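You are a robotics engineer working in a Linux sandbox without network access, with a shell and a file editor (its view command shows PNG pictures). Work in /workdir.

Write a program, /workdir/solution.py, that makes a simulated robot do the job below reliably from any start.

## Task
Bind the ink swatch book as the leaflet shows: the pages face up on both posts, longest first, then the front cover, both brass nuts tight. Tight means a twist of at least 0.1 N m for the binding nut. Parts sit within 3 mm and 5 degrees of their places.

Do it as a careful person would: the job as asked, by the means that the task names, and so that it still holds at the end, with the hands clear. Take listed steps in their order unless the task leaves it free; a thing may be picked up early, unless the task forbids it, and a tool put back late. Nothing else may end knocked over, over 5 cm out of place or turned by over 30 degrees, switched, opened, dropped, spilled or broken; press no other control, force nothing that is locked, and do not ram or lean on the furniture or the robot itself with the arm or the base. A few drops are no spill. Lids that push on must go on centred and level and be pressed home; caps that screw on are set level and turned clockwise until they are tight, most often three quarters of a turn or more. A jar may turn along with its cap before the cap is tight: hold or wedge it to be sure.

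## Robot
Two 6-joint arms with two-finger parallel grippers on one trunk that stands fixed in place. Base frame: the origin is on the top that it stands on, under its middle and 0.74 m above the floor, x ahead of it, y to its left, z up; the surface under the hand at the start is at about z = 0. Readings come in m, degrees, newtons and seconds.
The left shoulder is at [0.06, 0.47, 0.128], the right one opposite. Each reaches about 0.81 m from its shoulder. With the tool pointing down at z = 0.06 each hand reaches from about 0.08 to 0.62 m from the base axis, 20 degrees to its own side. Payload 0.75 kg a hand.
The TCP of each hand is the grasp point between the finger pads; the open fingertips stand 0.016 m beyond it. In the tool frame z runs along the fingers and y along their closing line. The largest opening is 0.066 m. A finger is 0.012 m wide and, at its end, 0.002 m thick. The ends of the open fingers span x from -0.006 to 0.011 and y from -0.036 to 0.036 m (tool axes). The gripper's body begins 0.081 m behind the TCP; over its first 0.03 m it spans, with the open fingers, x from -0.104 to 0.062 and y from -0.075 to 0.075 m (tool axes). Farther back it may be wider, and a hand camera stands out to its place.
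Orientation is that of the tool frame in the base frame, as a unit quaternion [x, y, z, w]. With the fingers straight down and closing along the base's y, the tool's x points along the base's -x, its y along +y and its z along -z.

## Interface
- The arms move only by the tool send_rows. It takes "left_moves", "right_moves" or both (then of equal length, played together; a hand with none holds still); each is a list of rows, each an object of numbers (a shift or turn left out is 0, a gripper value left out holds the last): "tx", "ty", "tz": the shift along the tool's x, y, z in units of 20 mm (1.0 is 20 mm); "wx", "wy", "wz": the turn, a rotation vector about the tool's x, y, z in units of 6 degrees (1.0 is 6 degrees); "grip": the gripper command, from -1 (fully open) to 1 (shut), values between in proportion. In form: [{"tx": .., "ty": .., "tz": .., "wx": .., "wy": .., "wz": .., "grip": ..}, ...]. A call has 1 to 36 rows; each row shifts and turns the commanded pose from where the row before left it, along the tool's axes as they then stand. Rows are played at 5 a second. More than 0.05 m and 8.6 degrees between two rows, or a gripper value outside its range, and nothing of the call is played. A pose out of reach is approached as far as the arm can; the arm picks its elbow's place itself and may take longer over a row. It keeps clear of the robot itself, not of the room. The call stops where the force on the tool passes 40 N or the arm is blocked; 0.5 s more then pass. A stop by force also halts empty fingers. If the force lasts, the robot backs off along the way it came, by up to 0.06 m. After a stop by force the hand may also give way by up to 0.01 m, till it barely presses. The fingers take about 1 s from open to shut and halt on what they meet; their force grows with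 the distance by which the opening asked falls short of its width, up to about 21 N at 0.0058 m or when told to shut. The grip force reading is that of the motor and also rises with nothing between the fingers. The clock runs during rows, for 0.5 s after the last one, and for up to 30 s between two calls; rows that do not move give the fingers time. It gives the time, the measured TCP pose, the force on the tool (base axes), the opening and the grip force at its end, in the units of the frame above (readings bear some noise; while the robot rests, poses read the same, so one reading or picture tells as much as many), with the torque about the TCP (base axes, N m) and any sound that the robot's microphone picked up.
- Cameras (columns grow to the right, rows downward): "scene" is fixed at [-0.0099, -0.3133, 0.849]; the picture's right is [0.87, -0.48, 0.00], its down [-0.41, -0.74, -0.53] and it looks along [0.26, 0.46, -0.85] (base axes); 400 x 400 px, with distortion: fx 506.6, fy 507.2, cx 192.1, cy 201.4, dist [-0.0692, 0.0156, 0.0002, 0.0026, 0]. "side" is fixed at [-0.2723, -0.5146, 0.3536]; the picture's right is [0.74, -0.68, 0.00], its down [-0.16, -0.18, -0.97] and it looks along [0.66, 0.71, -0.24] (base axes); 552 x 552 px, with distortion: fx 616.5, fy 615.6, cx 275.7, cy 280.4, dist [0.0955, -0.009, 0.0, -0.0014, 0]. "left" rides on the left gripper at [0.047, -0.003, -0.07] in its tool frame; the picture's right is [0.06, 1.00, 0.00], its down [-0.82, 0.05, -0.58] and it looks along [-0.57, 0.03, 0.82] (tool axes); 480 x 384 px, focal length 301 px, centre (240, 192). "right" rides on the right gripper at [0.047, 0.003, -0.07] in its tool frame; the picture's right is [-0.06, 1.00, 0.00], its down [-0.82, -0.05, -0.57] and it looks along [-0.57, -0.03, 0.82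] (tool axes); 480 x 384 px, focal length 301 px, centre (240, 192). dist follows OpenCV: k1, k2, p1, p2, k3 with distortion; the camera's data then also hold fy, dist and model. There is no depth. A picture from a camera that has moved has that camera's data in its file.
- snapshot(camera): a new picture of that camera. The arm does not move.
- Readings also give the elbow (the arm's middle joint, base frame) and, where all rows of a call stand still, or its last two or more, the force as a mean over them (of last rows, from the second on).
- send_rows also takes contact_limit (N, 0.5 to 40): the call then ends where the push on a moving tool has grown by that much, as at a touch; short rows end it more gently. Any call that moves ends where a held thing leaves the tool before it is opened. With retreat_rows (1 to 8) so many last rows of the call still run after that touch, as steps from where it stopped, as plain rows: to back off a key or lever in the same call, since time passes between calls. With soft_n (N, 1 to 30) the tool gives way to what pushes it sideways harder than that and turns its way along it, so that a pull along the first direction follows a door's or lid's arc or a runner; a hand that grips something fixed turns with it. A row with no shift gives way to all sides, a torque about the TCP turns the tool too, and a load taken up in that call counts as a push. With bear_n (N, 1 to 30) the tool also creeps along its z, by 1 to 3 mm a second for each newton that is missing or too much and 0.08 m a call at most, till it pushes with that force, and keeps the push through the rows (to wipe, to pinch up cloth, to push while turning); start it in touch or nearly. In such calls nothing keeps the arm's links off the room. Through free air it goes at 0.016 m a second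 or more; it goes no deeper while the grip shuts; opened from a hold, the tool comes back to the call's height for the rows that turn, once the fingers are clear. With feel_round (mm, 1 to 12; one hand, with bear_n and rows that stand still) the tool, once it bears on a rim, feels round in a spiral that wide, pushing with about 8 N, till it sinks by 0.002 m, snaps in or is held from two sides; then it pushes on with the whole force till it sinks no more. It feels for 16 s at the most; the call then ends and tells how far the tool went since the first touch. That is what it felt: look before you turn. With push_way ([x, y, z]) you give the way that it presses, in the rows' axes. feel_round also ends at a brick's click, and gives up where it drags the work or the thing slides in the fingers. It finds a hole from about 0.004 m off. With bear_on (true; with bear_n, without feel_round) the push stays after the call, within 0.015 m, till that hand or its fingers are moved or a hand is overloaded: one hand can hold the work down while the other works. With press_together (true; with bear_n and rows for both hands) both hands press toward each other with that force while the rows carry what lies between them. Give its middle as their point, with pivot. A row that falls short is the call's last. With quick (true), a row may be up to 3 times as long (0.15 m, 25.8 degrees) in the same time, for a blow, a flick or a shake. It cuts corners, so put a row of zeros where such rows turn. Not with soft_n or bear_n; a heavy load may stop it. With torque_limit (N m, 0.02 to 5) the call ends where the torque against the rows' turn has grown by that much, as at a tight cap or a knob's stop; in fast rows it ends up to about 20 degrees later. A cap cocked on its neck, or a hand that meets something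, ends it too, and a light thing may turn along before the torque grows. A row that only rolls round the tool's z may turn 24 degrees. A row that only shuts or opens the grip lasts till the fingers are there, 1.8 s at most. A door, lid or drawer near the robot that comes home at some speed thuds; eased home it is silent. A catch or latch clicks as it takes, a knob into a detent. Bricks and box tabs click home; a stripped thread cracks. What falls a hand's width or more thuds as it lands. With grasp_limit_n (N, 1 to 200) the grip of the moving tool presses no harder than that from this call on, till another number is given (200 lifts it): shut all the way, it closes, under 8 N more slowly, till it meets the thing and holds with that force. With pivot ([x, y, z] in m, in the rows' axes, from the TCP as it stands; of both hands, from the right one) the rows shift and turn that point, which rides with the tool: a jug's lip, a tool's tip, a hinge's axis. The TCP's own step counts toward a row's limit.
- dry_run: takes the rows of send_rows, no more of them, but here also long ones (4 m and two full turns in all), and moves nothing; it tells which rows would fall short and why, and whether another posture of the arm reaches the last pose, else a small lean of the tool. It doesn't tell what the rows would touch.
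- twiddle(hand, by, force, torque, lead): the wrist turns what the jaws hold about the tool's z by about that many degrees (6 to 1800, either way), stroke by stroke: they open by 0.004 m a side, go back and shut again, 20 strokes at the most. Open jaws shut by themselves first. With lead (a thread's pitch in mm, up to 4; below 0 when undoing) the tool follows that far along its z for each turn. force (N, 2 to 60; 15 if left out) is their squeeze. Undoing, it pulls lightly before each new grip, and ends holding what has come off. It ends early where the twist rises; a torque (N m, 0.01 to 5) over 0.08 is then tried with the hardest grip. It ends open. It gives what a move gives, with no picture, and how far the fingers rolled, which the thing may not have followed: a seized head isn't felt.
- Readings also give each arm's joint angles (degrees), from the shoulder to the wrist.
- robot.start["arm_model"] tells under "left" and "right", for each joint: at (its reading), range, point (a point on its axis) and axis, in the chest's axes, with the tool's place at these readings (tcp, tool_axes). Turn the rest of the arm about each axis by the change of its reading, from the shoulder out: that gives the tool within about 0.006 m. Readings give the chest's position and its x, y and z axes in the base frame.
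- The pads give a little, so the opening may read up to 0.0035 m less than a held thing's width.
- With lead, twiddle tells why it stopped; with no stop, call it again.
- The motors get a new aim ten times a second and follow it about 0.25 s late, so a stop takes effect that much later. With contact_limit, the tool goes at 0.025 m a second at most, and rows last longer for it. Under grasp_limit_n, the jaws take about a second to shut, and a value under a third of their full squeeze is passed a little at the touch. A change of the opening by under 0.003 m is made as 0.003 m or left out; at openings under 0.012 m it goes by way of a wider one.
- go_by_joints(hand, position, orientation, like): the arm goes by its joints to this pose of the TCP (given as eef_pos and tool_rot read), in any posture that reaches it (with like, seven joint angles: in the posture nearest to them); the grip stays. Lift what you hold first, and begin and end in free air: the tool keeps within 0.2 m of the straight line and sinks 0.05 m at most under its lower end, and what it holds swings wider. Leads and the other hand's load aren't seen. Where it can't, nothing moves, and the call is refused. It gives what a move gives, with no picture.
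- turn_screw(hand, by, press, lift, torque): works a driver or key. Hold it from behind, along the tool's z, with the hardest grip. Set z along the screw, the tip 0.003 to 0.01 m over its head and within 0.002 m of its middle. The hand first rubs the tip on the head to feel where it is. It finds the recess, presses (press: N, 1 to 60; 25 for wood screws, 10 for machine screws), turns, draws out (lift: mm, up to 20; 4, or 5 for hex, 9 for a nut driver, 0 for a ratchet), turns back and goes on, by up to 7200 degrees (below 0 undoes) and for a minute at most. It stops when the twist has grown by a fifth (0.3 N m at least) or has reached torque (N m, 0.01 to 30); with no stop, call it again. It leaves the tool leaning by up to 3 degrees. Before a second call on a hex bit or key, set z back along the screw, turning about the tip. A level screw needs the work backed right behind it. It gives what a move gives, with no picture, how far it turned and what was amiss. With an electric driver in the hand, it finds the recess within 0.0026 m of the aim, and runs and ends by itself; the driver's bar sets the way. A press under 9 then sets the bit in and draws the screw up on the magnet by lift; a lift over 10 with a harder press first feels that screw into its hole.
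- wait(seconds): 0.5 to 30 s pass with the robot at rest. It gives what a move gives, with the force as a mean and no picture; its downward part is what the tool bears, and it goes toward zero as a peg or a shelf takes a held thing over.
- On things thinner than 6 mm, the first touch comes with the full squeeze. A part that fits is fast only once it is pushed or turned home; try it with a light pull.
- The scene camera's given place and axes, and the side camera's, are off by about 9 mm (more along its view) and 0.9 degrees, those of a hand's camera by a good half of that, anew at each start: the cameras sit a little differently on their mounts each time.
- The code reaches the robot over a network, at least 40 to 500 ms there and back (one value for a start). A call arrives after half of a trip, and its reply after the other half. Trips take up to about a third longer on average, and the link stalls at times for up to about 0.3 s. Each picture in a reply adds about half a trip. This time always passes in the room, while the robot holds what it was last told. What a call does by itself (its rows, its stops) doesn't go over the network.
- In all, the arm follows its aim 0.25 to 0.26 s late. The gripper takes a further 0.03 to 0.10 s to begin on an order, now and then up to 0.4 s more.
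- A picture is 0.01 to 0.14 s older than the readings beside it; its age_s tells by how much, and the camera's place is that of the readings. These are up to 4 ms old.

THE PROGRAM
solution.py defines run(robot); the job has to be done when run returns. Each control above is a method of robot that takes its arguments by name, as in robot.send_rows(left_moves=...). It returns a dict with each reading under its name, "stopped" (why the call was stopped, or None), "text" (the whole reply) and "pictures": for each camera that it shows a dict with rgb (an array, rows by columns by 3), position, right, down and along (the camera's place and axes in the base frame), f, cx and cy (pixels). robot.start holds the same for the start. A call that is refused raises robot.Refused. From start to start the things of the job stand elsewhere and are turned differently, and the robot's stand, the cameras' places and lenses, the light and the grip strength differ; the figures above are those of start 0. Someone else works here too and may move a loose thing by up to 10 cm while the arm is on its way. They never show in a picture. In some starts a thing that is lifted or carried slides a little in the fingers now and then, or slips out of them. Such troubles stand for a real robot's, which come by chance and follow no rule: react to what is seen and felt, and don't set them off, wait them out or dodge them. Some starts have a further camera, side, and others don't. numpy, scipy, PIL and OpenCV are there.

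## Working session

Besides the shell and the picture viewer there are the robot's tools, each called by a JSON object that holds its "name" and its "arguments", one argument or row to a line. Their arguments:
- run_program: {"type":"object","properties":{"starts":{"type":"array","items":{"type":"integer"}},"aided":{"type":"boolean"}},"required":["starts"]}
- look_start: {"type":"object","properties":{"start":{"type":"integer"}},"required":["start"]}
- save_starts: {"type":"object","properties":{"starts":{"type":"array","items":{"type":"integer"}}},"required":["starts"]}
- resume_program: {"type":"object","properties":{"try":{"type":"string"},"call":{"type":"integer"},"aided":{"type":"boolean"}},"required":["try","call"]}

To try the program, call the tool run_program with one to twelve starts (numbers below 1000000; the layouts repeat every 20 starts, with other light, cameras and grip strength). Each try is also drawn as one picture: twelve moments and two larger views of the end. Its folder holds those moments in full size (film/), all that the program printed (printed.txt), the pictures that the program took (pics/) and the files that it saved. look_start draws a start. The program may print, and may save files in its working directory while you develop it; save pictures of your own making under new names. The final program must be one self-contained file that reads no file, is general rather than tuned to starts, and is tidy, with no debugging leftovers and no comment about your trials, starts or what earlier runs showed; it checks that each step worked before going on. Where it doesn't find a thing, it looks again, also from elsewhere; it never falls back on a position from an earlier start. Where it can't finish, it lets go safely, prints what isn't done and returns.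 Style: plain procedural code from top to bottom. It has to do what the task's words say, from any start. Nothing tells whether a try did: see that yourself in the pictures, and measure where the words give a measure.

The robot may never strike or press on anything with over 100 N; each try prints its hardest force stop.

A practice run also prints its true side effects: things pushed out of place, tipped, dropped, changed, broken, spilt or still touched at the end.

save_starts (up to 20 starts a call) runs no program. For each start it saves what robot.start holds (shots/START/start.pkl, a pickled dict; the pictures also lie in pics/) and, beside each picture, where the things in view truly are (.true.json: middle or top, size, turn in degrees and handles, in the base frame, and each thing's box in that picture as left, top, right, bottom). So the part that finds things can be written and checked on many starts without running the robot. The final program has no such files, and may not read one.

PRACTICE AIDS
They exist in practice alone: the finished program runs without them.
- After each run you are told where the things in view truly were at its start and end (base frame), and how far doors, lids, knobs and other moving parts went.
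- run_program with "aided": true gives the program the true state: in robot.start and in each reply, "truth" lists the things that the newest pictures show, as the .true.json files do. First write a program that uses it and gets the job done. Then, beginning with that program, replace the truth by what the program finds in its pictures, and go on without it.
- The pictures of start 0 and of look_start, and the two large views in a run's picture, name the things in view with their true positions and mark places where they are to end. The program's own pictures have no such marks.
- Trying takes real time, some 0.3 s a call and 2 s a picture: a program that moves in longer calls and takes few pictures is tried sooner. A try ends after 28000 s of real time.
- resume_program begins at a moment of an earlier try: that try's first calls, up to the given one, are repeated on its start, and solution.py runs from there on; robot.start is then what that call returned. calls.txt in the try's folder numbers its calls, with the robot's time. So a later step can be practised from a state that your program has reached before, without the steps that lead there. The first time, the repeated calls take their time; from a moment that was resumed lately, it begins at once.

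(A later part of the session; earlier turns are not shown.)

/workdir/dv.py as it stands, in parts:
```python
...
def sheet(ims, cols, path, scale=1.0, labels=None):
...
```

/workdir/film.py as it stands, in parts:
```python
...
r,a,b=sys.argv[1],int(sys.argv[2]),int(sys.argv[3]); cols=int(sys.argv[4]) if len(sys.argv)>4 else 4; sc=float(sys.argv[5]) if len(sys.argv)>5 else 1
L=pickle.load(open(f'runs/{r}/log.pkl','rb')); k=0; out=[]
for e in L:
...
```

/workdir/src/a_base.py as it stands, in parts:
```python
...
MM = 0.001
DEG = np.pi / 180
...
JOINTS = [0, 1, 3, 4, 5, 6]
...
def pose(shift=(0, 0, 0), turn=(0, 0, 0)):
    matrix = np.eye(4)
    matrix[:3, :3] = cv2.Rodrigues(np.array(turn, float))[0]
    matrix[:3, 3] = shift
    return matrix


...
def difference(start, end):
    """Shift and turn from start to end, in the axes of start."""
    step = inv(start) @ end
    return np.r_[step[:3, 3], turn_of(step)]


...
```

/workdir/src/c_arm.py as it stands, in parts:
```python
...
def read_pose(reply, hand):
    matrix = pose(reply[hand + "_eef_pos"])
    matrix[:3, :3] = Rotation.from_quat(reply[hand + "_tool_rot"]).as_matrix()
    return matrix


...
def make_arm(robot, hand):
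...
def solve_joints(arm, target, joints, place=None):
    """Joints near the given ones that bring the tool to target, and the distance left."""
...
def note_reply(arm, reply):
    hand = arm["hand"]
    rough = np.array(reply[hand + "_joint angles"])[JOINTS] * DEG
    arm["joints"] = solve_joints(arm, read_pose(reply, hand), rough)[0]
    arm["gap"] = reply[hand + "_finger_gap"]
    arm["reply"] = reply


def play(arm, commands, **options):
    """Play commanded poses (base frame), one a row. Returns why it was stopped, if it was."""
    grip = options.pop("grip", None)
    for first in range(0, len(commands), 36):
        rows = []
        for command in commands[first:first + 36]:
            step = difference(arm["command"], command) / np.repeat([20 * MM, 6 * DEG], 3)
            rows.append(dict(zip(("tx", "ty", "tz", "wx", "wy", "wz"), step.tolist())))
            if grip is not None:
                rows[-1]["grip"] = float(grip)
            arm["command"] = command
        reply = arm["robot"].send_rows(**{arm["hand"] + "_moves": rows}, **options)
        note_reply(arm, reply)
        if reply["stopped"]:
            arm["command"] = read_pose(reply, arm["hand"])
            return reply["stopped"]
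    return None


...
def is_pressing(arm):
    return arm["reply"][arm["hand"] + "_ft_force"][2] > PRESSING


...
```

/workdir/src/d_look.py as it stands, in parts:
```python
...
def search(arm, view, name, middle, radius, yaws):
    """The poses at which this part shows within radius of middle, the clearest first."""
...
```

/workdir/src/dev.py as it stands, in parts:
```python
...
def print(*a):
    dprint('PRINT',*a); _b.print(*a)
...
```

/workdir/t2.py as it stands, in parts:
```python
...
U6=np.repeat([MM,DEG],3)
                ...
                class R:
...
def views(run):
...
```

View /workdir/v/a.png

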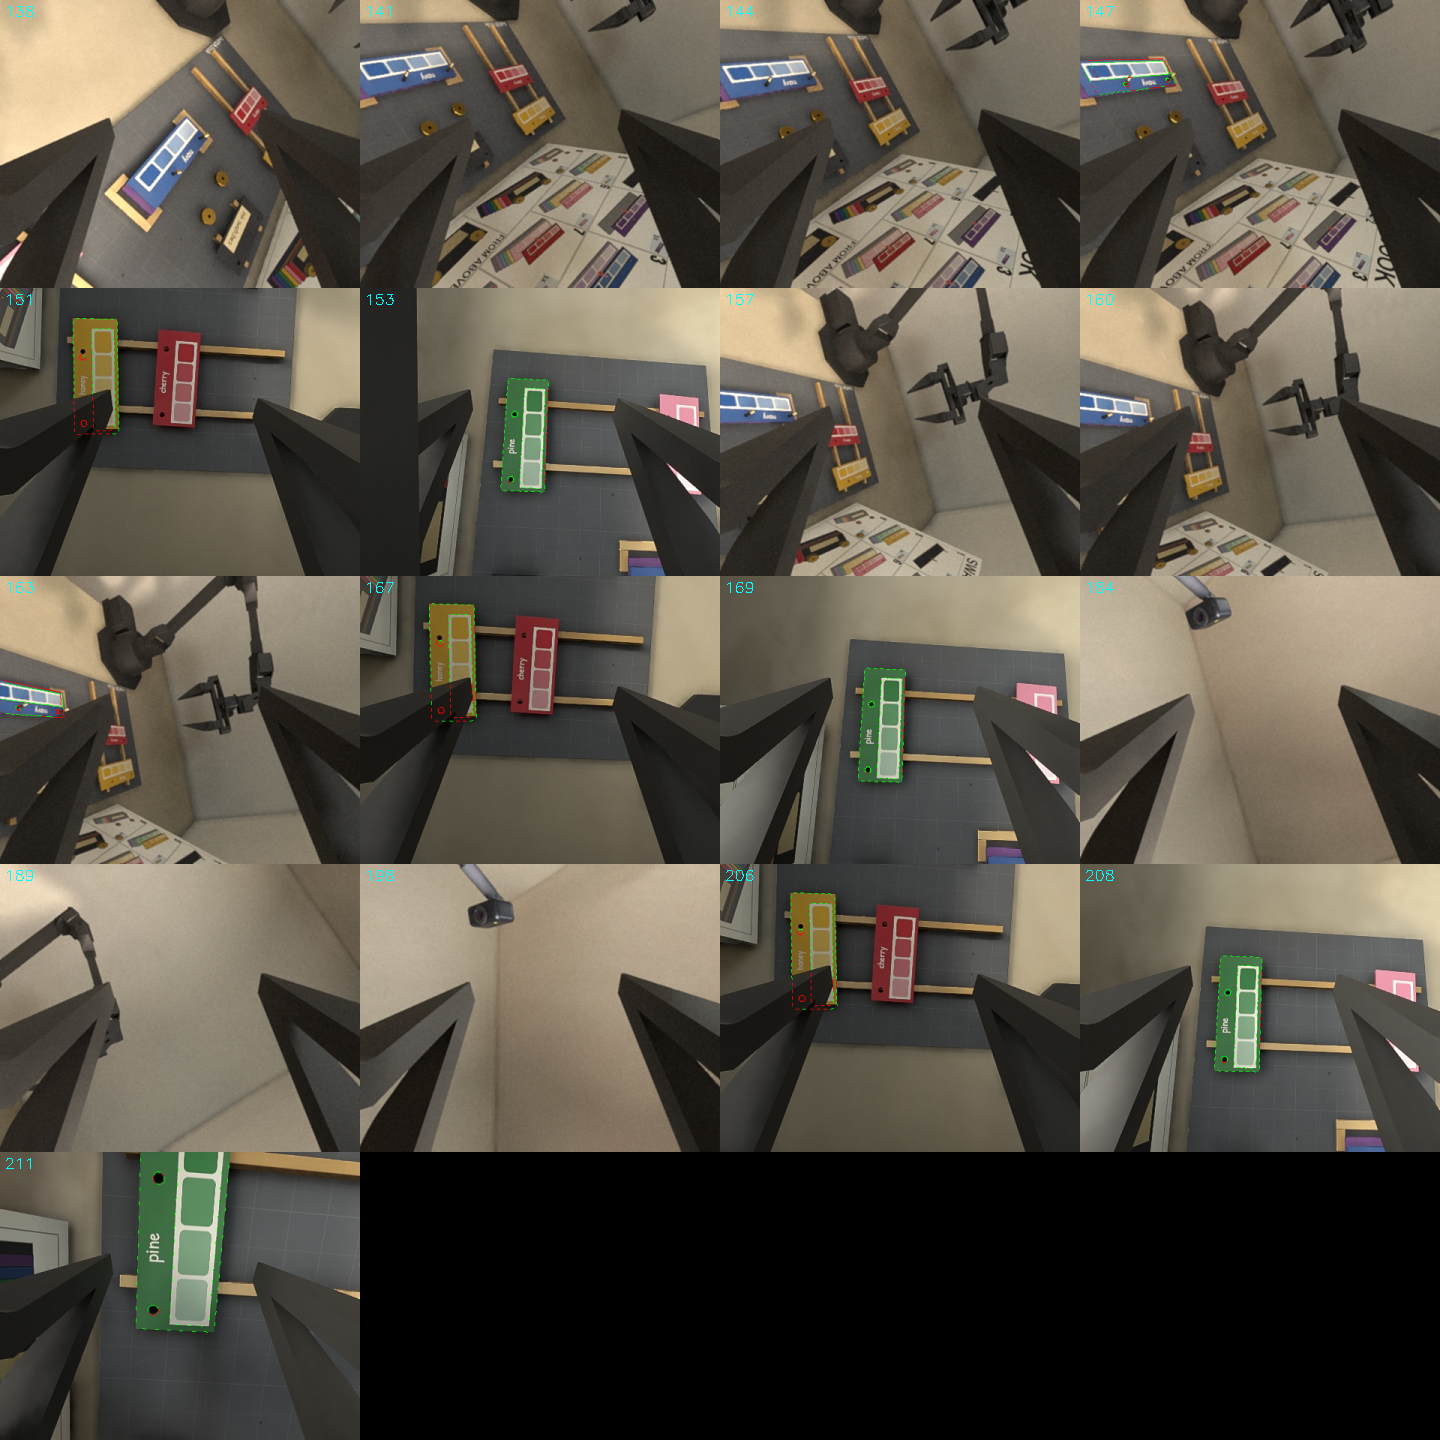

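```bash
cd /workdir && cat > c40.py <<'E'
exec(open('t2.py').read())
import sys
r,a,b=sys.argv[1],int(sys.argv[2]),int(sys.argv[3])
L=pickle.load(open(f'runs/{r}/log.pkl','rb')); k=0
for e in L:
    if e['kind']=='call':
        k+=1
        if a<=k<=b and e['name']=='send_rows':
            h='left' if 'left_moves' in e['args'] else 'right'; R=e['r']
            print(k,h[0],len(e['args'][h+'_moves']),np.array(R[h+'_eef_pos'])*1000,np.array(R[h+'_joint angles'])[JOINTS],R[h+'_ft_force'],str(R['stopped'])[:80], R['text'].split('clock')[0][:int(sys.argv[4]) if len(sys.argv)>4 else 0].replace('\n',' '))
E
python3 c40.py 024_start8 121 204 260 | cut -c1-420
```

```text
121 l 6 [251.6 125.8  73.2] [ 63.7  18.4  96.   -5.8  74.6 -23.9] [-0.3, -0.4, -3.7] None 
122 l 22 [276.1 269.8 138.7] [ 37.9  -7.1 115.9   7.6  75.   36.4] [3.5, -3.8, 1.3] None 
123 l 21 [300.2 418.2 196.8] [ -3.4 -21.5 119.9  19.4  83.7  83.9] [0.5, -0.6, -3.6] None 
124 r 28 [249.1 115.7 131.8] [ 69.1  35.8  60.   11.3  56.8 155.6] [-3.2, -8.3, -1.2] None 
126 r 9 [277.6  93.2  95.6] [ 62.5  48.2  42.6  20.2  78.6 116.9] [-4.8, -9.6, -1.5] None 
128 r 12 [279.8  44.5  91.7] [66.1 46.2 44.   2.1 89.4 77.3] [2.9, 6.8, 0.0] None 
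130 r 13 [258.6  42.9 105.3] [67.3 48.1 38.2  4.4 97.4 28.7] [-0.6, -1.1, 0.8] None 
132 r 21 [257.4  61.8  99.5] [ 64.1  61.7  14.4  17.  108.9  57.8] [-1.2, -3.2, 1.0] None 
134 r 20 [235.2  -0.6 231.1] [60.3  6.8 90.  30.  53.3 39.7] [3.1, 5.3, 1.4] None 
135 r 32 [233.8  13.5 226. ] [62.2  5.4 95.8 33.3 40.9 86.8] [-2.1, -3.9, -1.8] None 
137 r 20 [222.9  21.5 228.7] [56.2  8.5 99.7 68.7 47.7 53.7] [-1.8, -4.2, -0.7] None 
139 r 23 [470.3   7.5 238.6] [33.5 46.1 37.2 61.3 78.6 67.5] [-9.7, -6.0, -2.7] None 
140 r 22 [449.9   0.8 297.1] [32.3 54.4 15.2 71.1 90.4 63.9] [-4.3, -2.0, 0.5] None 
142 r 21 [446.6  -8.  305. ] [31.5 54.9 14.  73.8 92.6 61.8] [0.2, 0.4, -0.5] None 
143 r 24 [445.7  -8.2 305.4] [31.5 55.4 13.  74.  92.9 61.3] [0.0, 1.2, -0.4] None 
145 r 22 [445.8  -8.4 303.6] [31.5 55.8 12.4 74.2 93.2 61. ] [0.2, -0.1, 0.0] None 
146 r 25 [445.9 -10.5 303.8] [31.2 56.4 11.8 75.4 93.7 59.5] [0.7, 0.5, -0.4] None 
148 r 23 [445.3 -11.5 304. ] [31.2 56.4 12.  75.7 94.  58.8] [1.2, 1.0, -1.3] None 
149 r 29 [445.7 -11.4 302.7] [31.2 56.7 11.7 75.7 94.1 58.8] [0.3, 1.1, -1.0] None 
150 l 4 [316.5 404.3 201.2] [ -8.5 -17.7 119.3  31.2  84.6  77.4] [-2.9, -2.2, -2.6] None 
152 l 25 [402.7 -59.7 201.6] [ 49.3  33.8  56.   30.9  57.2 131.3] [-2.7, 5.7, 0.3] None 
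154 l 26 [298.9 414.5 200. ] [ -3.3 -22.7 120.4  20.4  83.1  82.8] [4.7, -1.1, 1.9] None 
155 r 32 [407.6 -15.6 347.2] [32.5 53.3 12.9 82.6 97.4 52.6] [1.2, 0.6, -1.3] None 
156 r 36 [402.9 -27.3 351.7] [31.8 51.5 16.7 85.1 99.9 47.7] [-1.9, -0.2, -0.3] None 
158 r 27 [399.1 -39.7 360.1] [ 31.   53.3  11.8  87.5 102.6  47. ] [0.3, 1.1, -0.6] None 
159 r 32 [398.9 -39.9 359.6] [ 31.   53.1  12.6  88.1 102.7  45.9] [1.0, 0.2, -1.2] None 
161 r 28 [396.5 -41.9 360.1] [ 30.9  52.8  13.2  88.5 103.5  45.1] [-0.9, 1.5, -0.8] None 
162 r 32 [395.3 -44.8 364.3] [ 30.7  52.   14.3  89.2 103.8  43. ] [-1.6, -0.7, -0.2] None 
164 r 28 [394.5 -46.1 364.4] [ 30.7  52.9  12.6  89.6 104.3  43.2] [-0.1, 1.0, -0.3] None 
165 r 35 [394.9 -46.2 362.2] [ 30.7  53.6  11.7  89.8 104.5  43.6] [0.9, 0.9, -1.2] None 
166 l 4 [315.1 403.3 200.1] [ -7.8 -17.7 119.3  30.5  84.4  78.3] [-3.8, -1.8, -1.9] None 
168 l 25 [398.2 -62.8 201.2] [ 49.8  33.9  55.7  30.5  57.4 131.6] [-2.0, 2.8, -0.4] None 
170 l 26 [298.8 415.7 200.3] [ -3.7 -22.9 120.6  20.5  83.   82.7] [4.6, 0.2, 2.1] None 
171 r 30 [ 307.9 -133.   434.5] [ 31.9  41.3  23.1 106.4 125.7  20. ] [8.0, 4.8, 2.4] None 
172 r 36 [ 303.8 -144.2  438.5] [ 31.9  48.3   7.8 113.6 126.   25.7] [1.5, 0.2, 2.6] None 
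173 r 13 [ 301.6 -141.1  442.1] [ 31.9  49.9   3.3 113.6 123.9  28.8] [-0.1, -1.2, -0.3] None 
174 r 36 [ 309.4 -138.1  431. ] [ 31.9  49.4   7.7 112.9 125.4  25.7] [-0.5, 0.9, -2.6] None 
175 r 36 [ 303.2 -142.4  437.4] [ 31.9  51.    2.2 114.6 124.5  28.7] [4.4, 2.2, 4.7] None 
176 r 36 [ 315.4 -134.3  412.8] [ 31.9  52.3   4.4 111.  126.2  22.3] [-3.8, -1.8, -4.9] None 
177 r 36 [ 315.8 -133.2  411.7] [ 31.9  52.2   4.7 110.5 126.2  22.1] [-1.8, 0.4, -3.7] None 
178 r 36 [ 316.3 -132.3  411.1] [ 31.9  52.    5.1 110.2 126.2  21.4] [-3.4, -1.8, -5.6] None 
179 r 36 [ 312.2 -127.7  414.7] [ 32.3  52.4   3.3 109.8 124.8  20.1] [0.5, -0.6, -0.5] None 
180 r 36 [ 378.9 -215.1  457.3] [ 21.3  55.8   2.9 135.5 119.7  17.5] [4.8, 1.2, 4.4] None 
181 r 36 [ 384.6 -215.5  462. ] [ 21.3  52.5  10.7 135.8 121.1  15.1] [-0.1, -0.1, -1.7] None 
182 r 36 [ 369.1 -138.7  432.2] [ 34.6  62.6   6.9 147.4 114.9  -2.3] [-3.3, -1.8, -4.0] None 
183 r 20 [ 370.2 -140.1  430. ] [ 34.6  62.2   8.2 147.8 116.   -2.7] [-2.0, -1.1, -3.4] None 
185 r 36 [ 370.2 -140.   430. ] [ 34.6  62.    8.5 147.8 116.1  -2.9] [-1.1, -1.0, -3.1] None 
186 r 1 [ 370.1 -140.   430.2] [ 34.6  62.    8.6 147.8 116.1  -2.9] [-1.3, -1.4, -2.3] None 
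187 r 36 [ 370.1 -141.   428.3] [ 34.6  64.    5.  148.5 114.8  -2.5] [-4.5, -3.4, -5.2] None 
188 r 18 [402.4 -36.8 444.5] [ 33.7  62.    2.1 121.3  87.6  36.4] [0.0, 1.2, -2.5] None 
190 r 36 [ 345.6 -146.5  476.2] [ 32.2  57.9   2.  139.5 110.2  11. ] [0.2, 0.6, -1.4] None 
191 r 36 [ 346.9 -158.5  490.2] [ 30.7  54.9   4.8 139.5 110.8   3.3] [-4.4, -2.5, -5.2] None 
192 r 36 [ 342.2 -149.5  474.1] [ 31.5  57.    2.2 137.3 111.9  -2.8] [5.3, 2.4, 5.3] None 
193 r 36 [ 348.1 -145.9  463.4] [ 31.5  57.3   4.1 136.8 113.2  -4.4] [-0.4, 0.3, -2.9] None 
194 r 6 [ 344.3 -186.7  505.8] [ 29.3  50.9   9.3 143.5 114.5  -7.1] [1.4, 0.7, -0.5] None 
195 r 36 [ 343.  -198.8  503.1] [ 28.2  54.1   2.  145.  113.5  -3. ] [4.7, 2.4, 4.3] None 
196 r 36 [ 343.  -198.8  503.1] [ 28.2  54.2   1.9 145.  113.5  -3. ] [5.4, 3.6, 4.0] None 
197 r 7 [ 343.  -198.9  503.1] [ 28.2  54.2   1.9 145.  113.5  -3. ] [4.8, 1.9, 4.9] None 
199 r 36 [ 361.7 -188.5  498.3] [ 27.4  53.3   7.  142.9 112.5  -2.3] [-0.8, -0.6, -3.4] None 
200 r 36 [ 362.4 -188.   500.6] [ 27.4  53.1   7.3 143.  112.   -2.2] [0.0, -0.3, -1.2] None 
201 r 36 [ 361.8 -188.2  501.5] [ 27.4  53.1   7.1 143.  111.9  -2. ] [-1.3, 0.3, -3.2] None 
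202 r 2 [ 363.5 -187.6  500.1] [ 27.4  52.8   8.1 142.9 112.2  -2.1] [0.3, -1.0, -2.0] None 
203 r 36 [ 361.3 -191.2  501.6] [ 27.3  52.6   8.  143.7 112.8  -2.5] [-1.4, -1.0, -3.9] None 
204 r 17 [ 361.3 -191.3  501.3] [ 27.3  52.8   7.7 143.7 112.7  -2.4] [0.5, 0.4, -1.4] None 
```

```bash
cd /workdir && cat > c41.py <<'E'
exec(open('t2.py').read())
import sys
r='024_start8'
L=pickle.load(open(f'runs/{r}/log.pkl','rb')); k=0
class Rb: start=L[0]['r']
arms={h:make_arm(Rb,h) for h in ('left','right')}
for e in L:
    if e['kind']=='call':
        k+=1
        if e['name']=='send_rows':
            h='left' if 'left_moves' in e['args'] else 'right'; R=e['r']; a=arms[h]
            path=[]
            for row in e['args'][h+'_moves']:
                s=np.array([row[q] for q in ("tx", "ty", "tz", "wx", "wy", "wz")])*np.repeat([20*MM,6*DEG],3)
                a['command']=a['command']@pose(s[:3],s[3:]); path.append(a['command'])
            j0=a['joints']
            note_reply(a,R)
            if R['stopped']: a['command']=read_pose(R,h)
            if h=='right' and 120<k<140:
                print(k,difference(read_pose(R,h),a['command'])/U6,a['joints']/DEG)
                if k in(130,132,134):
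                    print(R['text'][:700])
                    j=j0
                    for p in path:
                        j,m=solve_joints(a,p,j); print('    ',j/DEG,round(m*1000,1))
E
python3 c41.py
```

```text
124 [ 3.   -3.55  1.86  0.55  0.53 -0.  ] [ 69.07  35.89  59.86  11.27  56.9  155.66]
126 [-2.93  1.84  0.81  0.08  0.38 -0.1 ] [ 62.45  48.22  42.44  20.22  78.81 117.02]
128 [  3.83  -0.16 -11.23  -1.12   0.1   -0.7 ] [66.12 46.19 44.06  2.14 89.25 77.31]
130 [ 2.82  2.64  1.82 -0.24  0.21 -0.6 ] [67.28 48.13 38.    4.37 97.51 28.73]
clock: 185.4
left_eef_pos: [0.3016, 0.4186, 0.1994]
left_tool_rot: [-0.697, 0.698, -0.119, -0.118]
left_ft_force: [0.7, -0.5, -1.8]
left_torque: [0.03, -0.06, -0.05]
left_finger_gap: 0.0659
left_gripper_force: 0.0
left_joint angles: [-3.5, -21.6, 0.0, 119.5, 19.4, 83.7, 83.9]
left_elbow: [0.0049, 0.4669, 0.4289]
right_eef_pos: [0.2586, 0.0429, 0.1053]
right_tool_rot: [-0.333, 0.942, 0.002, -0.049]
right_ft_force: [-0.6, -1.1, 0.8]
right_torque: [-0.04, 0.08, -0.02]
right_finger_gap: 0.0659
right_gripper_force: 0.1
right_joint angles: [67.3, 48.1, 0.0, 38.2, 4.4, 97.4, 28.7]
right_elbow: [0.1622, -0.227, 0.284]
right joints allow a turn about the tool's z of: [140.0, -200.0]
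chest position: [
     [66.35 44.55 44.76  2.56 89.03 75.88] 0.0
     [66.38 44.55 44.18  2.76 89.35 73.2 ] 0.0
     [66.44 44.75 43.84  3.06 89.85 69.16] 0.0
     [66.53 45.32 43.48  3.39 90.54 64.12] 0.0
     [66.64 46.37 42.99  3.73 91.4  58.42] 0.0
     [66.77 46.54 42.38  4.04 92.37 52.41] 0.0
     [66.93 46.76 41.69  4.29 93.41 46.42] 0.0
     [67.1  47.01 40.96  4.47 94.45 40.8 ] 0.0
     [67.27 47.25 40.28  4.59 95.39 35.86] 0.0
     [67.41 47.46 39.71  4.65 96.15 31.92] 0.0
     [67.52 47.61 39.32  4.68 96.67 29.32] 0.0
     [67.55 47.66 39.17  4.69 96.85 28.39] 0.0
     [67.55 47.66 39.17  4.69 96.85 28.39] 0.0
132 [  2.93 -48.47 141.77  20.2   25.48  54.58] [ 64.06  63.2   11.24  17.16 110.4   58.22]
clock: 188.4
left_eef_pos: [0.3016, 0.4188, 0.1995]
left_tool_rot: [-0.697, 0.698, -0.119, -0.118]
left_ft_force: [1.1, -0.9, -0.6]
left_torque: [0.0, -0.06, -0.08]
left_finger_gap: 0.0659
left_gripper_force: 0.1
left_joint angles: [-3.5, -21.6, 0.0, 119.5, 19.4, 83.7, 84.0]
left_elbow: [0.0049, 0.4669, 0.4289]
right_eef_pos: [0.2574, 0.0618, 0.0995]
right_tool_rot: [-0.096, 0.984, 0.032, -0.144]
right_ft_force: [-1.2, -3.2, 1.0]
right_torque: [-0.09, -0.06, 0.03]
right_finger_gap: 0.0659
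right_gripper_force: 0.1
right_joint angles: [64.1, 61.7, 0.0, 14.4, 17.0, 108.9, 57.8]
right_elbow: [0.1879, -0.2071, 0.218]
right hand out of reach, approached as far as the arm can: row 8 (row 8: the arm
     [67.3  47.98 38.63  4.98 97.18 29.33] 0.0
     [66.82 48.87 37.09  5.8  98.08 31.16] 0.0
     [66.46 50.29 34.65  7.11 99.46 34.07] 0.0
     [ 65.98  52.17  31.41   8.85 101.2   37.96] 0.0
     [ 65.41  54.48  27.4   10.98 103.2   42.74] 0.0
     [ 64.78  57.29  22.48  13.46 105.45  48.33] 0.0
     [ 64.11  61.86  14.06  16.34 109.14  55.  ] 0.0
     [ 63.43  62.42  13.79  19.   108.5   61.14] 0.0
     [ 62.76  64.51  10.42  21.71 109.19  67.52] 0.0
     [ 62.16  69.44   2.    25.19 113.62  76.48] 61.0
     [ 61.62  65.28  10.56  26.56 106.37  79.38] 0.0
     [ 61.16  68.22   5.38  28.89 107.25  85.72] 0.0
     [ 60.73  71.13   3.18  30.89 108.08  91.74] 0.0
     [ 60.55  73.37   2.72  31.86 109.52  95.07] 0.0
     [ 60.33  75.24   3.16  32.85 110.48  98.12] 0.0
     [ 60.18  78.67   2.43  34.21 113.96 102.49] 0.0
     [ 59.98  81.6    3.18  35.65 116.54 106.4 ] 0.0
     [ 59.89  83.2    3.18  36.61 118.3  109.1 ] 0.0
     [ 59.79  84.88   3.18  37.68 119.97 111.83] 0.0
     [ 59.73  85.69   3.18  38.3  120.8  113.51] 0.0
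     [ 59.73  85.69   3.18  38.3  120.8  113.51] 0.0
134 [-26.6  -34.73 137.63  35.38  -7.    51.46] [60.32  6.84 89.99 30.08 53.39 39.7 ]
clock: 193.7
left_eef_pos: [0.3016, 0.4188, 0.1998]
left_tool_rot: [-0.697, 0.698, -0.119, -0.118]
left_ft_force: [1.8, -0.5, -1.3]
left_torque: [0.02, -0.03, -0.01]
left_finger_gap: 0.0659
left_gripper_force: 0.1
left_joint angles: [-3.5, -21.7, 0.0, 119.4, 19.4, 83.7, 84.0]
left_elbow: [0.0049, 0.4669, 0.4289]
right_eef_pos: [0.2352, -0.0006, 0.2311]
right_tool_rot: [-0.072, 0.935, 0.345, -0.025]
right_ft_force: [3.1, 5.3, 1.4]
right_torque: [-0.06, 0.02, 0.08]
right_finger_gap: 0.0659
right_gripper_force: 0.1
right_joint angles: [60.3, 6.8, 0.0, 90.0, 30.0, 53.3, 39.7]
right_elbow: [0.1071, -0.3882, 0.4191]
right joints allow a turn about the tool's z of: [130.0, -210.0]
chest position: [
     [ 60.51  77.34  14.54  33.33 116.35 103.4 ] 0.0
     [ 61.24  75.62  12.62  30.57 117.    97.69] 1.0
     [ 61.91  70.51  17.71  27.11 114.24  89.99] 1.6
     [ 62.51  73.16   7.29  25.63 118.16  86.23] 1.5
     [ 63.03  71.1    6.53  23.24 117.48  79.87] 1.4
     [ 63.46  65.47  13.18  20.55 113.01  72.06] 0.6
     [ 63.78  62.45  14.72  18.71 110.66  65.41] 0.0
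     [ 63.99  58.46  18.46  17.16 107.    58.45] 0.0
     [ 64.21  56.57  22.22  16.81 104.78  60.78] 0.0
     [ 64.55  54.83  25.66  16.35 102.54  64.63] 0.0
     [ 64.72  53.28  28.71  15.79 100.37  69.65] 0.0
     [64.94 51.96 31.28 15.13 98.39 75.52] 0.0
     [65.2  50.89 33.37 14.38 96.66 81.85] 0.0
     [65.49 50.08 34.95 13.57 95.25 88.29] 0.0
     [65.79 49.51 36.06 12.76 94.19 94.45] 0.0
     [66.06 49.16 36.76 12.01 93.46 99.92] 0.0
     [ 66.29  48.97  37.13  11.39  93.01 104.32] 0.0
     [ 66.45  48.9   37.29  10.97  92.78 107.25] 0.0
     [ 66.5   48.88  37.34  10.81  92.71 108.31] 0.0
     [ 66.5   48.88  37.34  10.81  92.71 108.31] 0.0
135 [-62.94 -29.48 137.69  16.62 -38.05  47.59] [62.24  5.46 95.69 33.11 41.   86.95]
137 [-114.81  -23.91  112.47   -0.45  -38.4    50.52] [56.27  8.52 99.73 68.7  47.67 53.74]
139 [ -99.11 -175.12   -8.29   -1.33  -39.39   49.28] [33.52 46.25 36.96 61.17 78.74 67.66]
```

```bash
cd /workdir && cat > c42.py <<'E'
import pickle,glob,re,collections,sys
C=collections.Counter()
for r in sorted(glob.glob('runs/02[34]_start*')):
    L=pickle.load(open(r+'/log.pkl','rb')); k=0
    for e in L:
        if e['kind']=='call':
            k+=1
            if e['name']=='send_rows':
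                for l in e['r']['text'].split('\n'):
                    if not re.match(r'(clock|left_|right_|chest|(left|right) joints allow)',l):
                        key=re.sub(r'-?[\d.]+','#',l)[:330]
                        if C[key]==0: print(r[5:],k,l[:330],'| STOPPED' if e['r']['stopped'] else '')
                        C[key]+=1
print(list(C.values()))
print(e['r'].keys() if e['kind']=='call' else '')
E
python3 c42.py
```

```text
023_start1 71 left hand out of reach, approached as far as the arm can: row 19 (row 19: joint 6 at its end (1 is at the shoulder); short by 0.006 m and 6.0 degrees) 
023_start1 73 left hand out of reach, approached as far as the arm can: row 15 (row 15: the arm would meet the robot's body; short by 0.006 m and 5.0 degrees) 
023_start10 400 stopped in row 5 (left hand): the torque grew by the amount asked; the commanded pose is now the measured one | STOPPED
023_start3 427 the left tool went since the first touch: [-0.0009, 0.0021, -0.0057] | STOPPED
023_start3 427 stopped in row 3 (left hand): it sank and bears again, or is held from two sides; the commanded pose is now the measured one | STOPPED
023_start5 1643 stops so far: 1, the hardest at 45 N | STOPPED
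023_start5 1643 stopped in row 2 (right hand): the force on the tool passed its limit at 45 N (the readings are from after the stop); the commanded pose is now the measured one | STOPPED
023_start7 454 stopped in row 4 (right hand): the held thing left the tool; the commanded pose is now the measured one | STOPPED
024_start13 364 stopped in row 7 (left hand): the held thing left the tool; the commanded pose is now the measured one | STOPPED
024_start8 132 right hand out of reach, approached as far as the arm can: row 8 (row 8: the arm is stretched; short by 0.004 m and 3.0 degrees) 
024_start8 171 right hand out of reach, approached as far as the arm can: row 6 (row 6: joint 5 at its end (1 is at the shoulder); short by 0.018 m and 5.0 degrees) 
024_start8 175 right hand out of reach, approached as far as the arm can: row 1 (row 1: joint 3, 5 at its end (1 is at the shoulder); short by 0.045 m and 2.0 degrees) 
[4, 12, 56, 7, 5, 6, 1, 1, 1, 28, 11, 5]
dict_keys(['stopped', 'text', 'clock', 'left_eef_pos', 'left_tool_rot', 'left_ft_force', 'left_torque', 'left_finger_gap', 'left_gripper_force', 'left_joint angles', 'left_elbow', 'right_eef_pos', 'right_tool_rot', 'right_ft_force', 'right_torque', 'right_finger_gap', 'right_gripper_force', 'right_joint angles', 'right_elbow', "left joints allow a turn about the tool's z of", 'chest position', 'chest axes', 'pictures'])
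```

```bash
cd /workdir; awk -F'[][]' '$2>=424 && $2<=540' runs/024_start7/dev.txt | grep -v "see nut\|score\|grid" | cut -c1-150 | head -70
```

```text
[424] FOUND nut [37.4  84.78 12.  ] 0.0 0.0
[424] ===== nut left
[434]   grasp miss [ 0.   -1.27  0.1 ]
[435]   gap 0.0226
[440]   nut 9 [ 0.13  1.13 15.64] [-0.31  0.03  4.77] [0.5, 0.6, 2.0]
[442]   nut 5 [-0.11 -0.18  9.16] [-0.27  0.04  4.73] [0.1, -0.4, 1.2]
[444]   nut 2 [-0.52 -0.    4.39] [-0.33  0.04  4.79] [0.0, -0.5, 2.1]
[446]   nut -1 [-0.27 -1.    1.3 ] [-0.33  0.02  4.78] [-1.0, 1.9, 0.8]
[448]   nut -4 [ 0.51 -0.45  0.03] [-0.3   0.01  4.75] [0.7, -0.1, 1.3]
[450]   nut -4 [ 0.84 -0.37 -1.18] [-0.27  0.03  4.7 ] [0.1, 0.0, 8.2]
[452]   nut feel [ 1.91 -0.61 -1.33] [-0.01  0.03  3.99] [0.9, -1.7, 9.2]
[453]   felt stopped in row 3 (left hand): it sank and bears again, or is held from two sides; the commanded pose is now the measured one
[454]   PUT BACK
[462] FOUND nut [27.96 88.24 12.  ] 0.0 0.0
[462] ===== nut left
[472]   grasp miss [1.   0.29 1.02]
[473]   grasp miss [0.86 0.73 0.28]
[474]   gap 0.0224
[479]   nut 9 [-0.72  0.8  16.21] [0.31 0.04 4.69] [0.3, 1.1, 0.9]
[481]   nut 5 [0.85 0.41 8.81] [0.24 0.04 4.8 ] [-0.5, -0.6, 1.7]
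[483]   nut 2 [-0.22 -0.22  3.48] [0.14 0.01 4.9 ] [0.3, -1.5, 1.4]
[485]   nut -1 [-0.12 -1.25  1.99] [0.14 0.02 4.9 ] [-1.4, 1.3, 1.5]
[487]   nut -4 [ 0.54 -0.79 -0.77] [0.14 0.01 4.9 ] [-1.1, 1.4, 0.9]
[489]   nut -4 [ 1.13 -0.51 -1.05] [0.27 0.02 4.66] [0.8, -1.4, 9.4]
[491]   nut feel [ 1.6  -0.28 -0.87] [0.36 0.   4.5 ] [-0.2, 0.0, 7.7]
[492]   felt None
[493]   PUT BACK
[501] FOUND nut [26.81 89.89 12.  ] 0.0 0.0
[501] ===== nut left
[511]   grasp miss [ 0.6  -0.65  0.21]
[512]   gap 0.0224
[517]   nut 9 [-0.29  1.45 15.5 ] [-0.69  0.06  4.94] [-3.2, 5.2, -0.2]
[519]   nut 5 [ 0.01  0.14 10.24] [-0.6   0.06  4.75] [0.7, -0.7, 2.1]
[521]   nut 2 [-0.17 -0.3   4.48] [-0.71  0.05  4.94] [0.7, -1.2, 1.5]
[523]   nut -1 [ 0.17 -0.15  2.54] [-0.64  0.02  4.8 ] [0.3, -0.1, 2.2]
[525]   nut -4 [ 0.52 -0.86 -1.09] [-0.65  0.02  4.81] [0.2, 0.0, 1.0]
[527]   nut -4 [ 0.62 -0.83 -1.14] [-0.63  0.05  4.81] [-0.5, 1.2, 8.9]
[529]   nut feel [ 0.8  -0.69 -1.16] [-0.64  0.03  4.8 ] [-1.0, -0.4, 7.4]
[530]   felt stopped in row 3 (left hand): it sank and bears again, or is held from two sides; the commanded pose is now the measured one
[531]   nut None [-1.1   0.7  -6.18] [-0.67  0.07  4.35] [-0.5, 0.9, -0.2]
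[535]    centre [-0.82  0.65  1.01] [92.03 15.28 40.89]
[537]   stroke 40.9 False -144 0.0224 [-0.5, 2.0, -0.3] [-0.13, -0.02, 0.08] [-0.07  0.51 44.79]
[540]    centre [-0.88 -0.05  0.93] [92.15 15.22 40.35]
```

```bash
cd /workdir && awk -F'[][]' '$2>=300 && $2<=385' runs/024_start13/dev.txt | grep -v "score\|grid\|aim" | cut -c1-150 | head -90
```

```text
[300]   gap 0.0513
[302]     see cover 37 0.84 9 14 [-0.27  0.91  0.94  0.14  0.21  0.3 ]
[305]     see cover 41 0.93 12 14 [-0.08 -0.04 -0.11 -0.12 -0.11  0.04]
[305]   holes [ 0.76  0.07 53.58  0.76  0.31 54.02] rel 26.5 [0.7, 0.7, 2.2]
[307]     see cover 39 0.89 11 14 [-0.02  0.01 -0.06 -0.07 -0.07 -0.01]
[307]   holes [-0.02 -0.22 48.69 -0.02 -0.04 49.1 ] rel 26.5 [1.6, -0.8, 1.2]
[309]     see cover 39 0.89 12 14 [-0.13 -0.03 -0.37 -0.29 -0.26  0.04]
[309]   holes [-0.5   0.18 43.93 -0.51  0.4  44.42] rel 26.5 [-0.6, 0.0, 1.5]
[311]     see cover 42 0.95 13 14 [ 0.1   0.02  0.36  0.27  0.18 -0.02]
[311]   holes [-0.13  0.29 40.3  -0.13  0.45 40.45] rel 26.6 [1.3, 0.1, 2.0]
[313]     see cover 41 0.93 12 14 [ 0.08  0.01  0.11 -0.07  0.17 -0.02]
[313]   holes [ 0.25  0.35 37.51  0.24  0.21 36.95] rel 26.6 [0.6, -0.4, 2.0]
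[315]     see cover 38 0.86 12 14 [-0.22  0.04 -0.38  0.49 -0.39 -0.05]
[315]   holes [-0.65 -0.17 31.97 -0.65 -0.24 31.83] rel 26.5 [0.5, -1.0, 2.1]
[317]     see cover 39 0.89 11 14 [ 0.06 -0.01  0.06 -0.16  0.03  0.02]
[317]   holes [ 0.5  -0.93 28.24  0.5  -1.09 28.67] rel 26.5 [0.2, 0.0, 4.5]
[319]     see cover 38 0.86 11 14 [ 0.03  0.   -0.3  -0.21 -0.4  -0.02]
[319]   holes [ 0.67 -0.72 27.6   0.66 -0.82 28.5 ] rel 26.5 [-4.3, 5.0, 6.8]
[319]    CAUGHT
[321]     see cover 39 0.89 12 14 [-0.13  0.   -0.28  0.46 -0.28  0.01]
[321]   holes [-0.63 -0.42 30.45 -0.64 -0.03 31.45] rel 26.6 [0.4, -1.1, -3.2]
[323]     see cover 36 0.82 8 14 [ 0.06 -0.02 -0.53 -0.49 -0.85  0.04]
[323]   holes [ 0.04  1.01 27.65  0.03  0.96 28.92] rel 26.5 [-2.5, 4.6, 2.0]
[325]     see cover 35 0.8 7 14 [-0.02 -0.03 -0.13  0.18 -0.3   0.02]
[325]   holes [ 0.29  1.22 27.64  0.28  1.28 29.08] rel 26.6 [-3.2, 6.1, 7.6]
[325]    CAUGHT
[327]     see cover 37 0.84 10 14 [-0.05  0.07 -0.25 -0.08 -0.03 -0.09]
[327]   holes [ 0.44  0.54 32.18  0.44  0.89 32.92] rel 26.3 [0.7, 0.1, -3.1]
[329]     see cover 36 0.82 9 14 [-0.07  0.03 -0.09  0.12 -0.04 -0.03]
[329]   holes [-0.03 -1.04 27.49 -0.04 -0.93 27.23] rel 26.3 [-1.4, 2.2, 1.4]
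[331]     see cover 44 0.88 10 14 [ 0.09 -1.21  3.42  1.09  0.82  0.23]
[332]   seated False [ 0.03 -1.16 27.52  0.02 -0.83 26.38] 0.024 1.3611456571532672
[332] ===== cover left 0 25
[334]     see cover 55 0.83 18 22 [ 4.33  2.23  1.12  0.14  1.46 -0.18]
[336]     see cover 53 0.93 15 17 [-0.02  0.19  0.32 -0.51  0.41 -0.04]
[339]     see cover 46 0.92 10 14 [-0.02 -0.1  -0.6   1.17 -0.84  0.12]
[340]   grasp miss [0.49 0.67 2.28]
[341]   grasp miss [ 0.78 -0.02  1.78]
[342]   grasp miss [ 1.08 -0.29  1.29]
[344]   gap 0.0513
[345]     see cover 37 0.86 9 14 [-0.26  0.19 -0.11  0.17 -0.14 -0.23]
[345]   holes [ 0.1  -1.33 27.65  0.09 -1.06 26.39] rel 25.8 [0.3, -0.2, 2.0]
[347]     see cover 40 0.91 11 14 [ 0.03 -0.02  0.11 -0.27  0.34 -0.02]
[347]   holes [ 0.08 -0.87 26.15  0.07 -1.08 25.  ] rel 25.7 [-2.6, 1.5, 5.3]
[349]     see cover 46 0.94 12 14 [ 0.16  0.   -0.3  -0.92 -0.54  0.22]
[350]   seated True [ 0.1   0.05 23.58  0.09  0.37 24.32] 0.024 1.0627446775509288
[352]     see nut 33 0.92 25 26 [ 0.58  0.19 -0.46 -0.01  0.04 -0.  ]
[352]     see nut 36 1.0 26 26 [-0.39  0.01 -4.21 -0.02  0.02 -0.  ]
[352]     see nut 15 0.44 11 24 [-0.67 -4.17 -8.66 -0.   -0.01  0.  ]
[352]     see nut 16 0.44 11 26 [-6.82  5.02 12.49 -0.05 -0.01  0.  ]
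[352] FOUND nut [127.16  84.34  12.  ] 0.0 0.0
[352] FOUND nut [37.11 84.32 12.  ] 0.0 0.0
[352] ===== nut left
[356]     see nut 36 1.0 26 26 [ 0.55  0.43  0.79 -0.05  0.02  0.  ]
[358]     see nut 34 0.94 24 26 [ 0.04  0.11 -0.41 -0.04 -0.12  0.  ]
[361]     see nut 35 0.97 25 26 [-0.17 -0.14 -0.45 -0.11 -0.33 -0.  ]
[362]   grasp miss [-0.73  1.1   0.39]
[363]   gap 0.0223
[365]     see nut 0 0.0 0 26 [ 0.  0.  0. -0. -0. -0.]
[369]     see nut 36 1.0 26 26 [-0.03  0.08 -3.13 -0.05  0.05 -0.  ]
[369]     see nut 31 0.86 24 26 [-0.43  0.88 -0.15 -0.03  0.04 -0.  ]
[369]     see nut 21 0.58 16 26 [-0.24 -2.98 -7.19  0.02 -0.04  0.  ]
[369]     see nut 17 0.47 12 26 [-7.2   5.42 13.45 -0.05  0.    0.  ]
[369] FOUND nut [37.52 84.32 12.  ] 0.0 0.0
[369] FOUND nut [128.22  83.03  12.  ] 0.0 0.0
[369] ===== nut left
[373]     see nut 35 0.97 25 26 [-0.    0.68  0.23 -0.05 -0.09  0.  ]
[375]     see nut 35 0.97 25 26 [ 0.06 -0.25  0.1  -0.1  -0.1  -0.  ]
[378]     see nut 33 0.92 24 26 [-0.16  0.34 -0.49 -0.1  -0.33  0.  ]
[379]   grasp miss [-0.3  -1.03 -0.88]
[380]   grasp miss [0.48 0.31 0.06]
[381]   gap 0.0223
[383]     see nut 24 0.89 20 22 [-0.14  0.46 -0.81  0.02 -0.19 -0.  ]
```

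```bash
cd /workdir && awk -F'[][]' '($2>=450 && $2<=456) || ($2>=489 && $2<=494)' runs/024_start7/dev.txt | cut -c1-150; python3 c40.py 024_start7 451 460; python3 - <<'E'
exec(open('t2.py').read())
V=views('024_start7')
ks=[446,450,452,454,485,489,491,493]
ims=[]
for k in ks:
    p,c=V[k]; ims.append(p['rgb'][60:260,120:360])
sheet(ims,4,'v/a.png',1.6,ks)
E
```

```text
[450]     see nut 27 1.0 22 22 [ 0.03 -0.02  0.05 -0.06 -0.26 -0.  ]
[450]     grid 52 0.75 [ 0.24  0.41 -0.24  0.02 -0.14 -0.12]
[450]   nut -4 [ 0.84 -0.37 -1.18] [-0.27  0.03  4.7 ] [0.1, 0.0, 8.2]
[452]     see nut 20 0.74 16 22 [ 0.23 -0.1   0.72  0.09  0.17  0.  ]
[452]     grid 51 0.76 [-0.09 -0.3  -0.03 -0.05  0.08  0.1 ]
[452]   nut feel [ 1.91 -0.61 -1.33] [-0.01  0.03  3.99] [0.9, -1.7, 9.2]
[453]   felt stopped in row 3 (left hand): it sank and bears again, or is held from two sides; the commanded pose is now the measured one
[454]     see nut 13 0.46 10 22 [-1.32 -0.18  0.55  0.08  0.05 -0.  ]
[454]    score 0.65
[454]     see nut 13 0.46 10 22 [-1.32 -0.18  0.54  0.08  0.05 -0.  ]
[454]   PUT BACK
[489]     see nut 27 1.0 22 22 [ 0.12 -0.05  0.24 -0.1  -0.13 -0.  ]
[489]     grid 51 0.75 [ 0.18  0.06 -0.28 -0.   -0.02 -0.03]
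[489]   nut -4 [ 1.13 -0.51 -1.05] [0.27 0.02 4.66] [0.8, -1.4, 9.4]
[491]     see nut 26 0.96 22 22 [ 0.1  -0.02  0.16 -0.09 -0.1  -0.  ]
[491]     grid 51 0.75 [-0.03 -0.02 -0.03 -0.01  0.03  0.04]
[491]   nut feel [ 1.6  -0.28 -0.87] [0.36 0.   4.5 ] [-0.2, 0.0, 7.7]
[492]   felt None
[493]     see nut 15 0.52 13 23 [-4.09  1.18 -3.27 -0.03  0.05 -0.  ]
[493]    score 0.54
[493]     see nut 15 0.52 13 23 [-4.09  1.18 -3.27 -0.03  0.06 -0.  ]
[493]   PUT BACK
451 l 2 [323.4  61.1  53.7] [ 58.7  29.7  81.   -4.   67.8 127.1] [0.9, -1.7, 9.2] None 
453 l 3 [324.   60.4  48.5] [ 58.8  30.2  81.2  -4.1  67.1 127.1] [0.5, -1.4, 2.0] stopped in row 3 (left hand): it sank and bears again, or is held from two sides 
455 l 4 [324.   59.7  74.1] [ 58.8  28.4  79.2  -4.   70.5 126.5] [0.4, -1.1, -3.1] None 
456 l 6 [391.7 119.   75.2] [ 48.   27.5  80.3  -3.7  70.5 116.2] [-2.6, 3.1, -0.2] None 
457 l 4 [392.4 120.1  24.3] [ 47.9  31.7  83.6  -3.7  63.9 116.2] [-1.4, -0.3, 0.9] None 
458 l 1 [393.1 119.5  23.5] [ 47.9  31.7  83.7  -3.8  63.5 116.2] [0.7, -0.9, 1.2] None 
459 l 7 [394.1 120.1  75. ] [ 47.8  28.2  79.2  -3.7  71.7 115.7] [-0.4, -0.3, -3.3] None 
460 l 1 [394.9 119.   78.1] [ 47.8  27.9  79.2  -3.6  71.4 115.7] [2.4, -3.7, -1.3] None 
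```

View /workdir/v/a.png

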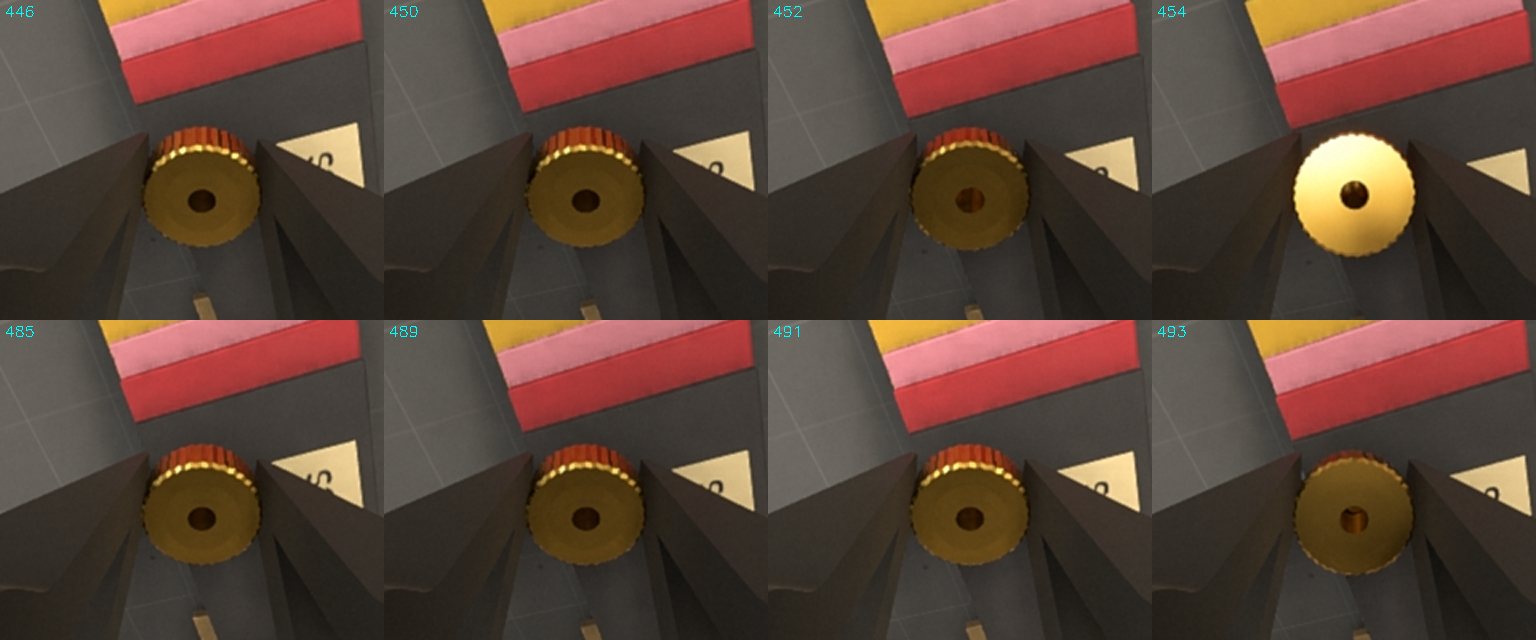

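```bash
cd /workdir && cat > c43.py <<'E'
import glob,re,numpy as np,sys
np.set_printoptions(precision=2,suppress=True,linewidth=190)
for r in sorted(glob.glob(sys.argv[1])):
    seq=[];tops=[]
    def flush():
        if seq:
            t=np.array(tops[:6]) if tops else np.full((1,3),np.nan)
            p=np.median(t,axis=0)[:2]; p-= (13 if p[0]<50 else 93,15)
            print(r[5:],'post',p,' '.join('(%.1f %.1f|%.1f %s)'%(*o,'P' if f>5.5 else '') for o,f in seq if o[2]<3))
    for l in open(r+'/dev.txt'):
        if '=====' in l: flush(); seq=[];tops=[]
        m=re.search(r'  nut \S+ \[(.*?)\] \[.*?\] \[(.*?)\]',l)
        if m: seq.append((np.array(m[1].split(),float),float(m[2].split(',')[2])))
        m=re.search(r'centre \[.*?\] \[(.*?)\]',l)
        if m: tops.append(np.array(m[1].split(),float))
    flush()
E
python3 c43.py 'runs/02[34]_start*'
```

```text
023_start10 post [-0.45 -0.68] (-0.3 0.5|2.6 ) (-0.5 -0.5|-1.3 ) (0.2 0.2|-4.5 )
023_start10 post [-0.77 -0.67] (0.3 -0.1|2.5 ) (0.0 -0.2|-1.2 ) (-0.9 -0.4|-3.7 )
023_start3 post [-0.56 -0.32] (-0.4 -0.1|1.1 ) (-0.2 -0.1|-0.1 ) (0.3 -0.5|-4.1 )
023_start3 post [-0.86 -0.29] (-0.5 -0.9|1.4 ) (-0.1 -0.4|-1.1 ) (0.8 0.5|-1.3 P) (0.4 0.4|-1.9 P) (-1.0 -0.5|-6.1 )
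023_start4 post [-0.3 -0.1] (0.4 -1.0|1.9 ) (0.9 -0.5|-1.1 ) (0.7 -0.0|-1.8 P) (0.6 0.0|-1.9 P) (-1.2 -0.1|-6.8 )
023_start4 post [-0.41 -0.25] (-0.1 0.6|2.2 ) (-1.0 0.2|-3.0 )
023_start8 post [ 0.12 -0.07] (0.0 -0.4|2.4 ) (-0.8 -0.6|-1.8 ) (0.0 0.7|-3.0 )
023_start8 post [-0.47  0.13] (0.1 -0.1|-0.4 ) (0.1 0.2|-4.8 )
024_start1 post [-0.38 -0.7 ] (-0.3 1.0|2.2 ) (-0.7 0.5|-1.6 ) (-0.4 -0.1|-3.9 )
024_start1 post [-0.16  0.04] (0.7 -0.7|2.2 ) (-0.3 0.4|-0.3 ) (-0.4 0.2|-5.1 )
024_start12 post [-0.62 -0.12] (0.6 -0.3|2.2 ) (0.2 0.3|-1.2 ) (-0.3 0.0|-3.5 )
024_start13 post [-0.22 -0.59] (0.1 0.3|2.1 ) (-0.2 0.2|-0.3 ) (-1.2 0.4|-4.7 )
024_start13 post [-0.46  0.33] (0.3 -1.6|1.1 ) (0.5 0.1|-0.1 ) (0.4 0.6|-1.2 ) (0.3 0.5|-1.4 P) (-0.8 0.1|-6.2 P)
024_start5 post [-0.27  0.22] (-0.0 -0.3|2.6 ) (0.2 -0.1|-1.4 ) (-0.0 -0.2|-5.0 )
024_start5 post [-0.48  0.09] (-0.4 -0.3|1.1 ) (-0.1 -0.1|-0.2 ) (0.1 -0.0|-1.6 ) (-0.1 0.2|-1.9 P) (0.0 0.6|-6.0 )
024_start7 post [-0.38 -0.17] (-0.9 0.3|1.7 ) (-1.5 -0.2|-2.5 ) (-0.4 0.3|-3.4 )
024_start7 post [nan nan] (-0.3 -1.0|1.3 ) (0.5 -0.5|0.0 ) (0.8 -0.4|-1.2 P) (1.9 -0.6|-1.3 P)
024_start7 post [nan nan] (-0.1 -1.2|2.0 ) (0.5 -0.8|-0.8 ) (1.1 -0.5|-1.1 P) (1.6 -0.3|-0.9 P)
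024_start7 post [-0.78  0.23] (0.2 -0.1|2.5 ) (0.5 -0.9|-1.1 ) (0.6 -0.8|-1.1 P) (0.8 -0.7|-1.2 P) (-1.1 0.7|-6.2 )
024_start8 post [-0.28 -0.75] (-1.4 0.4|1.8 ) (0.1 0.1|-0.4 ) (-0.5 -0.3|-4.4 )
024_start8 post [-0.37  0.02] (-0.1 0.1|1.4 ) (-0.1 0.6|0.5 ) (0.0 0.6|-1.9 P) (-0.5 0.5|-6.1 )
```

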